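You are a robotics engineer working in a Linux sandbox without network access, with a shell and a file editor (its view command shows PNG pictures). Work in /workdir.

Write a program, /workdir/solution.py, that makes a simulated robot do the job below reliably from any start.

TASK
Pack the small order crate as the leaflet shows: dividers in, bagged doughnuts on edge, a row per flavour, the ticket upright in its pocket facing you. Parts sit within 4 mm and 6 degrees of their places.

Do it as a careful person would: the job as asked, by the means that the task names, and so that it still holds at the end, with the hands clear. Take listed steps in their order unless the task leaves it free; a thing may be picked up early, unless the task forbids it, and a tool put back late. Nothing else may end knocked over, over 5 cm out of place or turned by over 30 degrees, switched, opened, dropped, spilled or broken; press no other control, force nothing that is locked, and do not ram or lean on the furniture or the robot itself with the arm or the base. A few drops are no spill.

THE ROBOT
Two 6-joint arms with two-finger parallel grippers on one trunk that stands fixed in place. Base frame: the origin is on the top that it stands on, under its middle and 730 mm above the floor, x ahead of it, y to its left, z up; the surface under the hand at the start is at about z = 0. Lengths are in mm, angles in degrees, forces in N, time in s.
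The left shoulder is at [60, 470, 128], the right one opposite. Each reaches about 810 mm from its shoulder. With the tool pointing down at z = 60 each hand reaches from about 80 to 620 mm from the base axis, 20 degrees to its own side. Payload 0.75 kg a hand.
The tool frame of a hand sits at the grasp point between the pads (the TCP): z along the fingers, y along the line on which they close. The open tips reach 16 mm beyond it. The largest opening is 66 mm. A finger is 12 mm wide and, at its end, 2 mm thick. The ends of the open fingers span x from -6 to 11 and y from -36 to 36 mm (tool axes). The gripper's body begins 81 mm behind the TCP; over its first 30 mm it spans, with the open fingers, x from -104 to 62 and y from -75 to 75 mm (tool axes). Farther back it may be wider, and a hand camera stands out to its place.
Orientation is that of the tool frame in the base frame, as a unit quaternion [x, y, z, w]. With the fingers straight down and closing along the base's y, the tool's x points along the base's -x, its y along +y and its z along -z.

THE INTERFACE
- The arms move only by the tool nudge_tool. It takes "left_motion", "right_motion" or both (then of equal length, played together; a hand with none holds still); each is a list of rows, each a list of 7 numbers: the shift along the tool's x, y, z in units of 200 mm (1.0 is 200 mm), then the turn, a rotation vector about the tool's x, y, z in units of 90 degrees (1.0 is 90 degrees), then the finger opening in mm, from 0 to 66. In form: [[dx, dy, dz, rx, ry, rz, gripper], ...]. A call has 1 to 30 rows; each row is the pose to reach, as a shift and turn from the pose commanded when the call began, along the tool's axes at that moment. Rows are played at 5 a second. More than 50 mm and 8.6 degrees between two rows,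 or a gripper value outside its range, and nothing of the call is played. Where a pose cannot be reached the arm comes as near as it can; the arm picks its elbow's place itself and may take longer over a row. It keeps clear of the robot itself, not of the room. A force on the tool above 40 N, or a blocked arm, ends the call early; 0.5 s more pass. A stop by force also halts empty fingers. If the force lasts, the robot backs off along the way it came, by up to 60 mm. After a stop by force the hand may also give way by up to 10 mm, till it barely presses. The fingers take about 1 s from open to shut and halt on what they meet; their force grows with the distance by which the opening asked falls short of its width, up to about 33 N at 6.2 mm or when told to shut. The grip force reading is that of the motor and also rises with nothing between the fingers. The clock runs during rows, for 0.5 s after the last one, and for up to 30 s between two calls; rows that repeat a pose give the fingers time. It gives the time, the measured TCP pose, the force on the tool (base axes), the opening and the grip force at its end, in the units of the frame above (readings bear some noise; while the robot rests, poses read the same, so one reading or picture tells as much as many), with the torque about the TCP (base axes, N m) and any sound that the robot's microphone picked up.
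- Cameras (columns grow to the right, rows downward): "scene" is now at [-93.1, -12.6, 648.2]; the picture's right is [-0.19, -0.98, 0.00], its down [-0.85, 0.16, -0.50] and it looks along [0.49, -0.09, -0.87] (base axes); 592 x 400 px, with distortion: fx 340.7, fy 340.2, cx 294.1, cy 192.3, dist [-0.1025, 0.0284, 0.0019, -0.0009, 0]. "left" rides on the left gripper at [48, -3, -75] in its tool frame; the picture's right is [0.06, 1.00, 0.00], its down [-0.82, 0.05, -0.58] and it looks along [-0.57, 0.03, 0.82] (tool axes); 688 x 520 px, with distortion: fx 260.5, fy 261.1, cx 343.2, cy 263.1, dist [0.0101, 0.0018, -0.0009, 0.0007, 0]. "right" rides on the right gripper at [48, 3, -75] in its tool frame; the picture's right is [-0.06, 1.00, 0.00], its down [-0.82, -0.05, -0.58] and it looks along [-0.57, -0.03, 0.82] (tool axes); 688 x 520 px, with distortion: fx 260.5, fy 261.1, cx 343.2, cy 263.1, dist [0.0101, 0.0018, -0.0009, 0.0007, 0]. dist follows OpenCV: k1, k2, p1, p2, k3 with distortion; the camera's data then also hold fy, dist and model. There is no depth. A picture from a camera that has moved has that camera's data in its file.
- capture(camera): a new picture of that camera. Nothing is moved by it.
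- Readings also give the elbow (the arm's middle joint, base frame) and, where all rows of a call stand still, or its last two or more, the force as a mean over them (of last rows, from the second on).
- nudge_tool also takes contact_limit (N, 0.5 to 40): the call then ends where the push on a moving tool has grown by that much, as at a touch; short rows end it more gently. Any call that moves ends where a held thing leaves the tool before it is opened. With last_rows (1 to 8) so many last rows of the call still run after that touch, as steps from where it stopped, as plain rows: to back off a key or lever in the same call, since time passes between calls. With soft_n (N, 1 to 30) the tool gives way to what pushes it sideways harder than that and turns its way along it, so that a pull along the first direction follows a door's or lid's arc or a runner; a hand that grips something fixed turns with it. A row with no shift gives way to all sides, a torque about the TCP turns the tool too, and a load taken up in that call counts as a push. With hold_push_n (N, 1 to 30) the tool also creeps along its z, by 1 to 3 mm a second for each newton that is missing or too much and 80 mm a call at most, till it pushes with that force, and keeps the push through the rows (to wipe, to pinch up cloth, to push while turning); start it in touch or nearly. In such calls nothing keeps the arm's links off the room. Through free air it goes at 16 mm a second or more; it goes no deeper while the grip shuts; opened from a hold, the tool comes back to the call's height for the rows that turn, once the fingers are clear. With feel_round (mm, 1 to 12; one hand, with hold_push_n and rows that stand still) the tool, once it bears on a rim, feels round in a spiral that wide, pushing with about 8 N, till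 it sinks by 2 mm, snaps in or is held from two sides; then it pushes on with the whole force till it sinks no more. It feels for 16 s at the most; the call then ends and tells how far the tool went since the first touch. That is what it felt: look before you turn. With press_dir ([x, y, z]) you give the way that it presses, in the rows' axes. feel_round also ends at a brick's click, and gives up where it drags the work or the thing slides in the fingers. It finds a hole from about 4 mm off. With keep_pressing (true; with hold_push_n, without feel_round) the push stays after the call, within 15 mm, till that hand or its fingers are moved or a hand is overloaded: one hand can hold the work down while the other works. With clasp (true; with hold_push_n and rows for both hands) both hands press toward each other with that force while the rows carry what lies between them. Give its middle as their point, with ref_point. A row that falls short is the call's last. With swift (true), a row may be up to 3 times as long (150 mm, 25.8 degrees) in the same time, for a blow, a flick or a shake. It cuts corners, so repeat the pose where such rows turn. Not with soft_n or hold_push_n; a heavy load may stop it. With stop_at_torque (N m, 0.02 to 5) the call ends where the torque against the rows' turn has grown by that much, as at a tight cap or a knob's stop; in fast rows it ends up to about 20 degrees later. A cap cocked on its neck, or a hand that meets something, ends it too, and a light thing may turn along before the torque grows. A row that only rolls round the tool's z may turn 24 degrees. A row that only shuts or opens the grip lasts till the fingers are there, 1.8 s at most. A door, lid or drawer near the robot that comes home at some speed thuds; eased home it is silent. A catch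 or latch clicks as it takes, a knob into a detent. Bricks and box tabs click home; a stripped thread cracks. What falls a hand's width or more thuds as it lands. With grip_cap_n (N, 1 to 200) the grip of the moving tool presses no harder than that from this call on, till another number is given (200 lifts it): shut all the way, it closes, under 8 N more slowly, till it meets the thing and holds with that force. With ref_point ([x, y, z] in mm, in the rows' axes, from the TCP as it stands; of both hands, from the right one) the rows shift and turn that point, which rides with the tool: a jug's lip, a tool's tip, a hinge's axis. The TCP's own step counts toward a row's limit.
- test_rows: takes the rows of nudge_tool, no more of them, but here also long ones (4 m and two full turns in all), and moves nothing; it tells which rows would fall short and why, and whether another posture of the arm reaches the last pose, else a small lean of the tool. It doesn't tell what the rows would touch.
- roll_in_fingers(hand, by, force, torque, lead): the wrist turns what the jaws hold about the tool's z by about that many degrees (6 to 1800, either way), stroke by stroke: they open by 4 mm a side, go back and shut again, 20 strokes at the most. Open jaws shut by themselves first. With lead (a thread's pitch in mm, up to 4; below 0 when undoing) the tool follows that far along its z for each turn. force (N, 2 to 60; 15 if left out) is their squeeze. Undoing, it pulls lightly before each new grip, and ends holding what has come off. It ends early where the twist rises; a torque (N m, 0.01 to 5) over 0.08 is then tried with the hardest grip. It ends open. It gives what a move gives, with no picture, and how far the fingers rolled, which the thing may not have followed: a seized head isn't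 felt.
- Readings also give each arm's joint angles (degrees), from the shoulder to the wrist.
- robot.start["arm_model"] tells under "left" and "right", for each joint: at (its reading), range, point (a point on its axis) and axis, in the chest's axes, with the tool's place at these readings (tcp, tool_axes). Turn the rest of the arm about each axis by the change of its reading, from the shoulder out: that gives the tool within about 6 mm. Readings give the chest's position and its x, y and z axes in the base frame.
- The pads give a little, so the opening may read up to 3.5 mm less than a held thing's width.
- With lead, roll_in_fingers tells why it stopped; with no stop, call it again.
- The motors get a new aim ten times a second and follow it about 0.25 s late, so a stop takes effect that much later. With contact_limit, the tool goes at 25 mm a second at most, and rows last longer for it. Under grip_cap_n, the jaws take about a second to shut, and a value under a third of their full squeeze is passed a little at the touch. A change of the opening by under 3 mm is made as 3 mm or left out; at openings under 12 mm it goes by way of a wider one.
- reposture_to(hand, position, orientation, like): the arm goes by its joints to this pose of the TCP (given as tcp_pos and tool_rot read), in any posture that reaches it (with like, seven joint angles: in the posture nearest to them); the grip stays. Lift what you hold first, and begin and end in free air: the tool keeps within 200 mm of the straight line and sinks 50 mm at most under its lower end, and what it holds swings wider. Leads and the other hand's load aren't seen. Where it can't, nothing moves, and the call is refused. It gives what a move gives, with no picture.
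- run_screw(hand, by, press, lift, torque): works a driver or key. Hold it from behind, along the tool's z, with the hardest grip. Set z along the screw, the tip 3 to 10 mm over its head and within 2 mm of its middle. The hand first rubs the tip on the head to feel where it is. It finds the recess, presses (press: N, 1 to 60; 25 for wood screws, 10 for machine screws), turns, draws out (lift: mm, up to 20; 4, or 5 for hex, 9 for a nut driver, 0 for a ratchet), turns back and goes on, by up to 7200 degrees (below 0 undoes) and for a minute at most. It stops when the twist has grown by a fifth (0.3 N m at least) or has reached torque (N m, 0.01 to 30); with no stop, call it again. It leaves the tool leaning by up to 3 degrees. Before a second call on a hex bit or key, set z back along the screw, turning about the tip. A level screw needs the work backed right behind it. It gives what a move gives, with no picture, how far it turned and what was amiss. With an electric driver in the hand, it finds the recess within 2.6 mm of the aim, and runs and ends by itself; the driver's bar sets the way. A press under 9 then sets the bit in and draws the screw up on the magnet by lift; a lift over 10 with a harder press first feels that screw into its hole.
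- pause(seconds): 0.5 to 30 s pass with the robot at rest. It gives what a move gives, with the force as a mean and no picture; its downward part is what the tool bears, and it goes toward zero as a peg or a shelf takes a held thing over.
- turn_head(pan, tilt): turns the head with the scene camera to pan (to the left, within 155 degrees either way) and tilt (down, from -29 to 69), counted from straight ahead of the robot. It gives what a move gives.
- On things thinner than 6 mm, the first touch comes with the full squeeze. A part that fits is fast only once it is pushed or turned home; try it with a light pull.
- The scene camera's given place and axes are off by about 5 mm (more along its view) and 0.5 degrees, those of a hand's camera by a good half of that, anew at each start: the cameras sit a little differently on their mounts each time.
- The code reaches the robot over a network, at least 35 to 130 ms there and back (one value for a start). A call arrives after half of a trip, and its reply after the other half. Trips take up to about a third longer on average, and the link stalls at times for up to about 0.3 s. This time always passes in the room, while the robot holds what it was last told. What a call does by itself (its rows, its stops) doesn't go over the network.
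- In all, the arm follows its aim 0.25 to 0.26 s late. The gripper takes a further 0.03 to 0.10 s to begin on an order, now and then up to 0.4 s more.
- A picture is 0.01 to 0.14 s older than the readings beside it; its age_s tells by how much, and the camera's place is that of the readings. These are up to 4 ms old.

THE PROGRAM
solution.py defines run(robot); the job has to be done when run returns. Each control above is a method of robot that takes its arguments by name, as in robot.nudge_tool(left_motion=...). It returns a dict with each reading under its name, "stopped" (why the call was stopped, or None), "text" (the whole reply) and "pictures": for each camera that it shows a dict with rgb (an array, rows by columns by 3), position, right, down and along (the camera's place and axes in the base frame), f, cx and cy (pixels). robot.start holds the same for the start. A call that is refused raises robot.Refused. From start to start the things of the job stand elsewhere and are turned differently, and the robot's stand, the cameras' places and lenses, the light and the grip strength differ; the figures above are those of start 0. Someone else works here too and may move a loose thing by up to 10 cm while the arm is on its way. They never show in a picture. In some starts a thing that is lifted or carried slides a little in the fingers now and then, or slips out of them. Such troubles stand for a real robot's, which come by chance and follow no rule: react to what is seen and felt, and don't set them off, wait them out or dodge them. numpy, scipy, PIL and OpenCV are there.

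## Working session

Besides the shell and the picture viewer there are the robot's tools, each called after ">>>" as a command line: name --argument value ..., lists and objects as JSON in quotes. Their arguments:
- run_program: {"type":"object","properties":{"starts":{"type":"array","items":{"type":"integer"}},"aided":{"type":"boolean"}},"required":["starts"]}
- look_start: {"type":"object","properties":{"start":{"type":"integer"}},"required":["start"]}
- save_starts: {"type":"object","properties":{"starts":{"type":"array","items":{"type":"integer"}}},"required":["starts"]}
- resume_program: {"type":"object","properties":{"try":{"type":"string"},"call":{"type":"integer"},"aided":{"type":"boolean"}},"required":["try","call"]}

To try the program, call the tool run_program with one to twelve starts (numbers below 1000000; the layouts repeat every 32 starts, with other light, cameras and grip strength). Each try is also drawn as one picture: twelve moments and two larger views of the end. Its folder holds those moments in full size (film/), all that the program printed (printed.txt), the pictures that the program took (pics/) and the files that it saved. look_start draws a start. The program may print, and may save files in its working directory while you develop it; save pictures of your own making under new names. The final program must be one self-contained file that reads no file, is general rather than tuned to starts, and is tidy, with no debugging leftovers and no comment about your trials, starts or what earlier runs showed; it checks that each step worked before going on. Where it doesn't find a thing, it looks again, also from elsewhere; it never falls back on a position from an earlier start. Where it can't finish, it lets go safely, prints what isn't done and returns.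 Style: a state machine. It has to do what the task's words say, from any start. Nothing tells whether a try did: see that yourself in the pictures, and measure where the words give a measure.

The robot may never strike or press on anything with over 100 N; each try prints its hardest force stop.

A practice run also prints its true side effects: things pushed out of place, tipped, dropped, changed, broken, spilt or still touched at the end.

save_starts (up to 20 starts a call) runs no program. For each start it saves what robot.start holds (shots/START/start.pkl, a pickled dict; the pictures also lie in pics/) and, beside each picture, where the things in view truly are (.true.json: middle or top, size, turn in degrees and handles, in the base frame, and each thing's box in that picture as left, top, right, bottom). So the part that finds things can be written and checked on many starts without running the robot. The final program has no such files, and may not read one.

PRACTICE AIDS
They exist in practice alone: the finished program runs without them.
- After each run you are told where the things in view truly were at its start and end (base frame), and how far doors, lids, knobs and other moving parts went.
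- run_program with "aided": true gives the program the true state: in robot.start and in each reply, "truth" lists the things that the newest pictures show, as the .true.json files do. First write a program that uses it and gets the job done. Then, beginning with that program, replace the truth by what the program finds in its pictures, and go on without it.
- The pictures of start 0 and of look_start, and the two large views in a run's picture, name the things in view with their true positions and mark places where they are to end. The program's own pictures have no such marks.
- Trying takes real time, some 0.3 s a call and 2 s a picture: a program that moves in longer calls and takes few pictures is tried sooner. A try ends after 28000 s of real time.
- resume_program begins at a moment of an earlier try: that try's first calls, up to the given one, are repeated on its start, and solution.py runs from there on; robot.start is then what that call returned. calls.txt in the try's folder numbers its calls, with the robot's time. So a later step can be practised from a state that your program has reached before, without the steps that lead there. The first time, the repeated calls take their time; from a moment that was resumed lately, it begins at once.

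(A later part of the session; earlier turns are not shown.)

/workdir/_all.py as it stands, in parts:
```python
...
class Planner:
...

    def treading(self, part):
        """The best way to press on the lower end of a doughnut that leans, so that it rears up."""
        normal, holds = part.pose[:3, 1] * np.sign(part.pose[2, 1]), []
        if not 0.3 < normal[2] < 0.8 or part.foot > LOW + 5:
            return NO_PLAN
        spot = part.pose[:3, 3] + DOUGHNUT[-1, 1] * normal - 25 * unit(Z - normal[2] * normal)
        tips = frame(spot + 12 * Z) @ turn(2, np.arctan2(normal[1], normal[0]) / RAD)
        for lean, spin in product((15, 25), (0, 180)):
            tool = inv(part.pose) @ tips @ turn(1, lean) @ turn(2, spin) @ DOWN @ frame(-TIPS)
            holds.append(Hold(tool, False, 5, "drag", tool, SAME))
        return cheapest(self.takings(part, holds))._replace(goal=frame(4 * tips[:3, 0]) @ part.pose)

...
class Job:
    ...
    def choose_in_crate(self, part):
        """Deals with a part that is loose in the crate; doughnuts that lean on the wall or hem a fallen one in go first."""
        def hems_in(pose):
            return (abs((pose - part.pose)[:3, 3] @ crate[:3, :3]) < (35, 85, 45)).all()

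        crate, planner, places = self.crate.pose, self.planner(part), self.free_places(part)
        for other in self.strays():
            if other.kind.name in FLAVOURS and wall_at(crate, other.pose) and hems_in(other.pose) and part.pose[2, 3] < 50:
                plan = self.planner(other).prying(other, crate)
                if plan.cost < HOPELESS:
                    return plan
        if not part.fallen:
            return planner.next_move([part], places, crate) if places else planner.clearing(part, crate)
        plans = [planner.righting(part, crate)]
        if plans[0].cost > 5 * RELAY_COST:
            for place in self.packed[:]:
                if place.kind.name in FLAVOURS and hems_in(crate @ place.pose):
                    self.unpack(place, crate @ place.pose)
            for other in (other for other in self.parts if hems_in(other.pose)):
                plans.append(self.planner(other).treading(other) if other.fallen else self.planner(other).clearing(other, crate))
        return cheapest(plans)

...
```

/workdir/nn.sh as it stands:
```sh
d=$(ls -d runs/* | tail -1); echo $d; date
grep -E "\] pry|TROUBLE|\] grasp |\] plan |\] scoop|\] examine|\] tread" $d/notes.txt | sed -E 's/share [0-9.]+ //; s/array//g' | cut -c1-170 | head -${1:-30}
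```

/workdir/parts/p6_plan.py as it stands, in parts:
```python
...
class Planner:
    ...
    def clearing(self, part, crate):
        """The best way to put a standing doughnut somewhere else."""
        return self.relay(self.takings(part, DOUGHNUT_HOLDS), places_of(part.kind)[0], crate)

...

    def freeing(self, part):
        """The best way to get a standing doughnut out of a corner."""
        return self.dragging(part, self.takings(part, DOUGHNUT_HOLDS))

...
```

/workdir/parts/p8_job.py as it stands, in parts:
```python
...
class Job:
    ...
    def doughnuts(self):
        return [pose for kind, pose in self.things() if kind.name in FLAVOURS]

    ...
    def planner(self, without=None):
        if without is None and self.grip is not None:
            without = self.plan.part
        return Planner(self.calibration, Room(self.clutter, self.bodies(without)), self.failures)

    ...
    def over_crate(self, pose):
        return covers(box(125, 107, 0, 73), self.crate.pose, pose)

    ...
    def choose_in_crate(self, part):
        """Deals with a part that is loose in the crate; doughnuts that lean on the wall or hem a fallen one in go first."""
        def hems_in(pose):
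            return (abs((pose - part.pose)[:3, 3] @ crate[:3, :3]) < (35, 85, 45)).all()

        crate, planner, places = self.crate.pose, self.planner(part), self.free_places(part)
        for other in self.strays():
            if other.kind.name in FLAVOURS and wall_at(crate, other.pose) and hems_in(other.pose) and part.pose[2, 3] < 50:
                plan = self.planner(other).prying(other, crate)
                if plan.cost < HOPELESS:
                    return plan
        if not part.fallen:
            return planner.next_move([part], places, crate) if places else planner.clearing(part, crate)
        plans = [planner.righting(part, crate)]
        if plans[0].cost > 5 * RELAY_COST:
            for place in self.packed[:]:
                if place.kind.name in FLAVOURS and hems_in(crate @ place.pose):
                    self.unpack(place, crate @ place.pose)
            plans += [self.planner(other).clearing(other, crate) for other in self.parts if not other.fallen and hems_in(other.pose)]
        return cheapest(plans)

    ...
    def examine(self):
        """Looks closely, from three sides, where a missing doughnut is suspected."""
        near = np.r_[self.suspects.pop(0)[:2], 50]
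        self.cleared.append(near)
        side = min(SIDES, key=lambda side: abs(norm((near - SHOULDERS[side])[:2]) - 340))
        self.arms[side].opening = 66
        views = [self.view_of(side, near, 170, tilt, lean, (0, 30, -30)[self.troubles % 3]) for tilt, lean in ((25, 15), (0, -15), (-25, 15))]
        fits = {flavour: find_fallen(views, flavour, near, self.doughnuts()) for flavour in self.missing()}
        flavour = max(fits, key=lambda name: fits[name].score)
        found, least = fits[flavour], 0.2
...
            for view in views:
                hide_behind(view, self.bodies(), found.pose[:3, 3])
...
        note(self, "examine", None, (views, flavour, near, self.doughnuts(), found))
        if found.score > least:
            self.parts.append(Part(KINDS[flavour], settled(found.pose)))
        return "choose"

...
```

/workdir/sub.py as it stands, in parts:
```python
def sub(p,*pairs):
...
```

```bash
cd /workdir && sh nn.sh; cp solution_079.py solution.py
```

```text
runs/082_start401
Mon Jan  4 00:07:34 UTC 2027
[31] TROUBLE inspect: the middle strawberry doughnut is not in its place
[45] examine strawberry [229.9  26.5] score 0.44 (([231.9,  42.2,  35.7]), ([-4.8, 75.7, 65.2]), 'TRUE [236.  44.  36.] tilt 52 yaw 88.0')
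[45] plan strawberry [174.7  39.9] right lean 0 False pry rest 1 cost 0.6 [ 490. -340.] true-err [ 3.2 -3.2 -1.7 -6.4] tilt 30
[60] pry ('no', 1.2, np.float64(65.3144388452651))
[71] pry ('no', 2.7, np.float64(64.67140363966872))
[81] pry ('no', -0.3, np.float64(71.51737213842804))
[84] TROUBLE pry: the finger does not get behind the strawberry
[103] examine strawberry [175.1  41.5] score 0.34 (([178.4,  41.9,  40.1]), ([ 2.9, 61.1, 79.1]), 'TRUE [182.  46.  40.] tilt 38 yaw 88.0')
[103] plan strawberry [231.9  42.2] left lean 64 False drag rest 1 cost 5.1 [235.8  41.9] true-err [ 4.1 -5.9 -3.3  0.5] tilt 45
[122] examine strawberry [235.8  41.9] score 0.47 (([229.4,  39.7,  41.2]), ([ 3.5, 55.5, 83.1]), 'TRUE [232.  44.  41.] tilt 33 yaw 86.0')
[122] plan strawberry [229.4  39.7] right lean 49 False drag rest 1 cost 5.7 [233.4  39.4] true-err [ 4.5 -2.3  0.2 -1.1] tilt 33
[145] examine strawberry [233.4  39.4] score 0.41 (([223.5,  40.4,  42.1]), ([ 3.9, 51.7, 85.5]), 'TRUE [227.  44.  41.] tilt 30 yaw 87.0')
[145] plan strawberry [223.5  40.4] left lean 56 False drag rest 1 cost 6.2 [227.5  40.2] true-err [ 3.8 -3.3  1.1 -0.6] tilt 30
[164] examine strawberry [227.5  40.2] score 0.42 (([221.4,  40.5,  41.8]), ([ -3.1, -49.7,  86.7]), 'TRUE [225.  44.  41.] tilt 30 yaw 88.0')
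[164] plan strawberry [221.4  40.5] left lean -45 False drag rest 1 cost 6.8 [225.4  40.3] true-err [-3.6  3.5  0.8 -1. ] tilt 30
[182] examine strawberry [225.4  40.3] score 0.41 (([221.8,  40. ,  42.1]), ([ 4.2, 52.7, 84.9]), 'TRUE [224.  44.  41.] tilt 30 yaw 88.0')
[182] plan strawberry [221.8  40. ] right lean 57 False drag rest 1 cost 6.5 [225.8  39.9] true-err [ 4.  -2.   1.1 -0.2] tilt 30
[205] examine strawberry [225.8  39.9] score 0.42 (([216.7,  40. ,  41.6]), ([ 3.6, 51.9, 85.4]), 'TRUE [219.  44.  41.] tilt 31 yaw 89.0')
[205] plan strawberry [216.7  40. ] left lean 46 False drag rest 1 cost 5.6 [220.7  40. ] true-err [ 4.  -2.2  0.6 -0.3] tilt 31
[224] examine strawberry [220.7  40. ] score 0.42 (([212.7,  39.7,  42.1]), ([ 3.4, 52.8, 84.9]), 'TRUE [216.  44.  41.] tilt 31 yaw 90.0')
[224] plan strawberry [212.7  39.7] right lean 47 False drag rest 1 cost 5.7 [216.6  39.6] true-err [ 4.3 -3.3  1.1 -1.5] tilt 31
[247] examine strawberry [216.6  39.6] score 0.23 (([148.2,  39.1,  42.1]), ([ 9.5,  5.4, 99.4]), 'TRUE [161.  40.  41.] tilt 33 yaw 90.0')
[247] plan strawberry [178.4  41.9] left lean 53 False drag rest 1 cost 5.3 [182.4  41.8] true-err [-1.9 17.4 -0.9 -2.5] tilt 33
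[249] TROUBLE approach: the strawberry is not where it was
```

```bash
cd /workdir && export OMP_NUM_THREADS=1 OPENBLAS_NUM_THREADS=1 && cmp solution.py solution_079.py && echo "solution.py is the validated one" && PYTHONPATH=. python - <<'EOF'
from sub import sub
s=open('parts/p6_plan.py').read()
a=s.index('    def treading(self, part):'); b=s.index('    def freeing(self, part):')
open('parts/p6_plan.py','w').write(s[:a]+s[b:])
sub('p8',('''            for other in (other for other in self.parts if hems_in(other.pose)):
                plans.append(self.planner(other).treading(other) if other.fallen else self.planner(other).clearing(other, crate))
''','''            plans += [self.planner(other).clearing(other, crate) for other in self.parts if not other.fallen and hems_in(other.pose)]
'''),
('''        found, least = fits[flavour], 0.2
        if 0.1 < found.score < 0.3 and self.over_crate(found.pose):    # walls and dividers may hide much of it
''','''        found, least = fits[flavour], 0.2
        if 0.1 < found.score <= least and self.over_crate(found.pose):    # walls and dividers may hide much of it
'''),
('''self.doughnuts()), 0.2 if found.score > least else 0.3''','''self.doughnuts()), 0.3'''))
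EOF
diff -r parts_v12 parts; sed -n '/def examine/,/return "choose"/p' parts/p8_job.py
```

```text
solution.py is the validated one
diff -r parts_v12/p6_plan.py parts/p6_plan.py
197c197
<     """The end of its lane, -1 or 1, on whose wall a doughnut leans a little; else 0."""
---
>     """The end of its lane, -1 or 1, on whose wall a doughnut leans with a gap behind its narrow edge; else 0."""
200c200
<     if abs(x) > CRATE[0] or abs(y) > CRATE[1] or z > 50 or abs(local[1, 1]) < np.cos(25 * RAD):
---
>     if abs(x) > CRATE[0] or abs(y) > CRATE[1] or z > 50 or abs(local.diagonal()).min() < np.cos(25 * RAD):
diff -r parts_v12/p8_job.py parts/p8_job.py
540,542c540,547
<         note(self, "examine", None, (views, flavour, near, self.doughnuts(), fits[flavour]))
<         if fits[flavour].score > 0.2:
<             self.parts.append(Part(KINDS[flavour], settled(fits[flavour].pose)))
---
>         found, least = fits[flavour], 0.2
>         if 0.1 < found.score <= least and self.over_crate(found.pose):    # walls and dividers may hide much of it
>             for view in views:
>                 hide_behind(view, self.bodies(), found.pose[:3, 3])
>             found, least = find_fallen(views, flavour, near, self.doughnuts()), 0.3
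>         note(self, "examine", None, (views, flavour, near, self.doughnuts(), found))
>         if found.score > least:
>             self.parts.append(Part(KINDS[flavour], settled(found.pose)))
    def examine(self):
        """Looks closely, from three sides, where a missing doughnut is suspected."""
        near = np.r_[self.suspects.pop(0)[:2], 50]
        self.cleared.append(near)
        side = min(SIDES, key=lambda side: abs(norm((near - SHOULDERS[side])[:2]) - 340))
        self.arms[side].opening = 66
        views = [self.view_of(side, near, 170, tilt, lean, (0, 30, -30)[self.troubles % 3]) for tilt, lean in ((25, 15), (0, -15), (-25, 15))]
        fits = {flavour: find_fallen(views, flavour, near, self.doughnuts()) for flavour in self.missing()}
        flavour = max(fits, key=lambda name: fits[name].score)
        found, least = fits[flavour], 0.2
        if 0.1 < found.score <= least and self.over_crate(found.pose):    # walls and dividers may hide much of it
            for view in views:
                hide_behind(view, self.bodies(), found.pose[:3, 3])
            found, least = find_fallen(views, flavour, near, self.doughnuts()), 0.3
        note(self, "examine", None, (views, flavour, near, self.doughnuts(), found))
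        if found.score > least:
            self.parts.append(Part(KINDS[flavour], settled(found.pose)))
        return "choose"
```

```bash
cd /workdir && cmp solution.py solution_079.py && echo same && wc -l solution.py && grep -c -E "note\(|truth|pickle" solution.py; python -c "import ast;ast.parse(open('solution.py').read());print('ok')"; diff -ru parts_v12 parts | head -120; cat m079.py
```

```text
same
2438 solution.py
0
ok
diff -ru parts_v12/p6_plan.py parts/p6_plan.py
--- parts_v12/p6_plan.py	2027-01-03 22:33:34.381437498 +0000
+++ parts/p6_plan.py	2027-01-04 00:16:42.118772060 +0000
@@ -194,10 +194,10 @@
 
 
 def wall_at(crate, pose):
-    """The end of its lane, -1 or 1, on whose wall a doughnut leans a little; else 0."""
+    """The end of its lane, -1 or 1, on whose wall a doughnut leans with a gap behind its narrow edge; else 0."""
     local = inv(crate) @ pose
     x, y, z = local[:3, 3]
-    if abs(x) > CRATE[0] or abs(y) > CRATE[1] or z > 50 or abs(local[1, 1]) < np.cos(25 * RAD):
+    if abs(x) > CRATE[0] or abs(y) > CRATE[1] or z > 50 or abs(local.diagonal()).min() < np.cos(25 * RAD):
         return 0
     upper_half = y + 20 * unit(Z - local[2, 1] * local[:3, 1])[1]
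     return np.sign(y) * (abs(upper_half) > 62)
diff -ru parts_v12/p8_job.py parts/p8_job.py
--- parts_v12/p8_job.py	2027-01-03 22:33:34.381414418 +0000
+++ parts/p8_job.py	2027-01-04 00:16:42.126973220 +0000
@@ -537,9 +537,14 @@
         views = [self.view_of(side, near, 170, tilt, lean, (0, 30, -30)[self.troubles % 3]) for tilt, lean in ((25, 15), (0, -15), (-25, 15))]
         fits = {flavour: find_fallen(views, flavour, near, self.doughnuts()) for flavour in self.missing()}
         flavour = max(fits, key=lambda name: fits[name].score)
-        note(self, "examine", None, (views, flavour, near, self.doughnuts(), fits[flavour]))
-        if fits[flavour].score > 0.2:
-            self.parts.append(Part(KINDS[flavour], settled(fits[flavour].pose)))
+        found, least = fits[flavour], 0.2
+        if 0.1 < found.score <= least and self.over_crate(found.pose):    # walls and dividers may hide much of it
+            for view in views:
+                hide_behind(view, self.bodies(), found.pose[:3, 3])
+            found, least = find_fallen(views, flavour, near, self.doughnuts()), 0.3
+        note(self, "examine", None, (views, flavour, near, self.doughnuts(), found))
+        if found.score > least:
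+            self.parts.append(Part(KINDS[flavour], settled(found.pose)))
         return "choose"
 
     def approach(self):
from m065 import score, np
E={
421:[(297,-65,-90),(351,18,-90),(236,19,-90),(293,19,89),(236,-62,90),(293,-64,-90),(350,-64,89),(235,-149,-90),(350,-148,89),(293,-147,89),(292,-106,-90),(294,-23,-90),(392,-65,-90)],
423:[(348,-75,-86),(282,6,94),(339,9,94),(396,12,94),(287,-78,94),(345,-75,-86),(401,-70,-86),(350,-156,-85),(407,-153,-86),(294,-162,93),(348,-116,-86),(342,-33,-86),(442,-67,-87)],
424:[(301,-72,-85),(289,12,95),(346,15,-85),(234,4,-86),(296,-74,95),(241,-78,-85),(354,-68,-85),(361,-151,96),(247,-159,95),(305,-154,95),(302,-113,-85),(293,-31,-85),(395,-63,-85)],
425:[(201,-122,-90),(199,-41,-89),(139,-38,90),(255,-40,90),(198,-123,89),(140,-123,-90),(254,-121,89),(254,-205,90),(140,-205,90),(197,-203,88),(197,-163,-90),(198,-81,-90),(295,-123,-90)],
426:[(299,-25,-90),(353,58,-90),(296,59,-89),(237,58,91),(239,-25,90),(296,-23,-89),(352,-25,-90),(239,-109,90),(353,-108,89),(296,-106,-90),(297,-66,90),(296,17,-90),(394,-24,-90)],
427:[(335,-53,-89),(387,30,91),(330,29,-88),(274,28,91),(332,-54,-88),(276,-53,-88),(390,-51,91),(277,-138,-88),(392,-133,91),(334,-136,91),(334,-94,-89),(331,-12,-89),(430,-51,-89)],
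428:[(299,-23,-86),(347,64,93),(290,60,94),(231,57,94),(352,-18,94),(238,-25,93),(295,-24,94),(244,-109,94),(358,-100,-86),(301,-107,94),(293,19,-86),(299,-64,-86),(394,-16,-86)],
429:[(371,-76,-90),(424,7,-90),(368,6,-90),(310,7,-90),(367,-77,-90),(311,-77,-90),(423,-78,-90),(365,-159,-90),(308,-161,90),(423,-159,-91),(367,-118,-90),(367,-35,-90),(465,-77,-89)],
430:[(252,-3,-90),(306,78,-91),(248,78,-90),(192,81,-90),(306,-5,89),(191,-4,-90),(248,-5,-90),(190,-87,-91),(248,-87,90),(305,-88,90),(249,-45,90),(250,38,-90),(347,-5,-91)],
431:[(331,-70,-90),(272,15,89),(386,12,-90),(328,13,-90),(269,-71,90),(325,-70,90),(385,-71,90),(271,-155,90),(328,-153,-90),(386,-152,90),(328,-112,-90),(329,-28,-90),(426,-71,-90)],
432:[(337,-29,-89),(391,54,91),(275,55,91),(332,56,-86),(335,-30,91),(278,-32,91),(392,-27,92),(279,-111,91),(393,-110,-89),(335,-111,-88),(333,12,-89),(335,-70,-89),(432,-27,-89)],
}
for s,e in E.items():
    d,t=score(e); print(s,'worst mm %.1f'%max(d),'worst deg',max(t),np.round(d,1))
```

```bash
cd /workdir && grep -n -i -E "open\(|\.save|imwrite|np\.load|start [0-9]|trial|earlier run|debug|TODO" solution.py | head -20; ls runs/079; python -m pyflakes solution.py 2>/dev/null | head
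```

```text
ls: cannot access 'runs/079': No such file or directory
```

```bash
cd /workdir && export OMP_NUM_THREADS=1 OPENBLAS_NUM_THREADS=1 && python m079.py | tail -11; ls -d runs/079* runs/08* 2>/dev/null; for d in runs/079*; do echo "== $d"; tail -n 3 $d/printed.txt; done
```

```text
421 worst mm 3.0 worst deg 1 [0.5 1.1 1.1 3.  1.1 1.1 1.8 0.5 1.1 1.6 0.7 0. ]
423 worst mm 2.4 worst deg 1 [2.4 1.5 0.6 1.4 0.5 1.3 2.1 1.1 0.6 0.9 0.9 1.6]
424 worst mm 2.3 worst deg 1 [2.1 1.1 1.5 2.3 0.8 0.7 1.1 1.4 1.  1.1 0.9 1. ]
425 worst mm 2.5 worst deg 2 [2.5 1.8 1.1 1.1 1.1 1.1 0.5 0.5 2.1 0.7 0.7 1.4]
426 worst mm 2.1 worst deg 1 [0.5 1.1 1.5 0.5 2.1 0.5 1.1 0.5 2.1 1.6 0.7 1. ]
427 worst mm 2.9 worst deg 1 [0.9 0.9 1.3 1.1 1.8 1.8 1.4 2.9 1.1 1.9 0.5 0.3]
428 worst mm 2.3 worst deg 1 [0.6 0.5 2.3 1.3 2.3 0.9 1.1 2.1 1.  0.9 0.9 0.4]
429 worst mm 3.2 worst deg 1 [0.5 1.1 0.5 1.1 1.1 2.5 2.5 3.2 1.5 0.7 0.7 1.4]
430 worst mm 2.1 worst deg 1 [2.1 2.1 1.1 2.1 1.1 2.1 1.8 1.1 2.1 0.7 1.6 2. ]
431 worst mm 2.5 worst deg 1 [2.5 1.8 0.5 1.8 2.5 1.1 2.1 0.5 1.8 0.7 1.6 1. ]
432 worst mm 2.4 worst deg 3 [2.2 2.1 2.1 1.8 2.4 1.8 2.3 1.5 1.  0.5 1.  0.3]
runs/079_start421
runs/079_start422
runs/079_start423
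runs/079_start424
runs/079_start425
runs/079_start426
runs/079_start427
runs/079_start428
runs/079_start429
runs/079_start430
runs/079_start431
runs/079_start432
runs/080_start422
runs/081_start422
runs/082_start401
== runs/079_start421
The crate is packed.
== runs/079_start422
Trouble in the state choose: no arm can make the next move.
Trouble in the state choose: no arm can make the next move.
Not done: the near chocolate doughnut, the middle chocolate doughnut, the far chocolate doughnut, the near pineapple doughnut, the middle pineapple doughnut, the far pineapple doughnut, the ticket.
== runs/079_start423
Trouble in the state approach: the chocolate is not where it was.
The crate is packed.
== runs/079_start424
Trouble in the state set_down: the chocolate has left the fingers.
Trouble in the state insert: the pineapple has left the fingers.
The crate is packed.
== runs/079_start425
Trouble in the state grasp: the fingers landed on the chocolate.
Trouble in the state insert: the right arm was stopped (stopped: stopped in row 5 (right hand): the held thing left the tool; the commanded pose is now the measured one).
The crate is packed.
== runs/079_start426
Trouble in the state grasp: the strawberry is not where it was.
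Trouble in the state lift: the right arm was stopped (stopped: stopped in row 8 (right hand): the held thing left the tool; the commanded pose is now the measured one).
The crate is packed.
== runs/079_start427
Trouble in the state lift: the left arm was stopped (stopped: stopped in row 9 (left hand): the held thing left the tool; the commanded pose is now the measured one).
Trouble in the state align: the left arm was stopped (stopped: stopped in row 9 (left hand): the held thing left the tool; the commanded pose is now the measured one).
The crate is packed.
== runs/079_start428
The crate is packed.
== runs/079_start429
Trouble in the state lift: the left arm was stopped (stopped: stopped in row 7 (left hand): the held thing left the tool; the commanded pose is now the measured one).
The crate is packed.
== runs/079_start430
The crate is packed.
== runs/079_start431
Trouble in the state lift: the right arm was stopped (stopped: stopped in row 7 (right hand): the held thing left the tool; the commanded pose is now the measured one).
Trouble in the state approach: the pineapple is not where it was.
The crate is packed.
== runs/079_start432
Trouble in the state lift: the left arm was stopped (stopped: stopped in row 7 (left hand): the held thing left the tool; the commanded pose is now the measured one).
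Trouble in the state lift: the right arm was stopped (stopped: stopped in row 7 (right hand): the held thing left the tool; the commanded pose is now the measured one).
The crate is packed.
```

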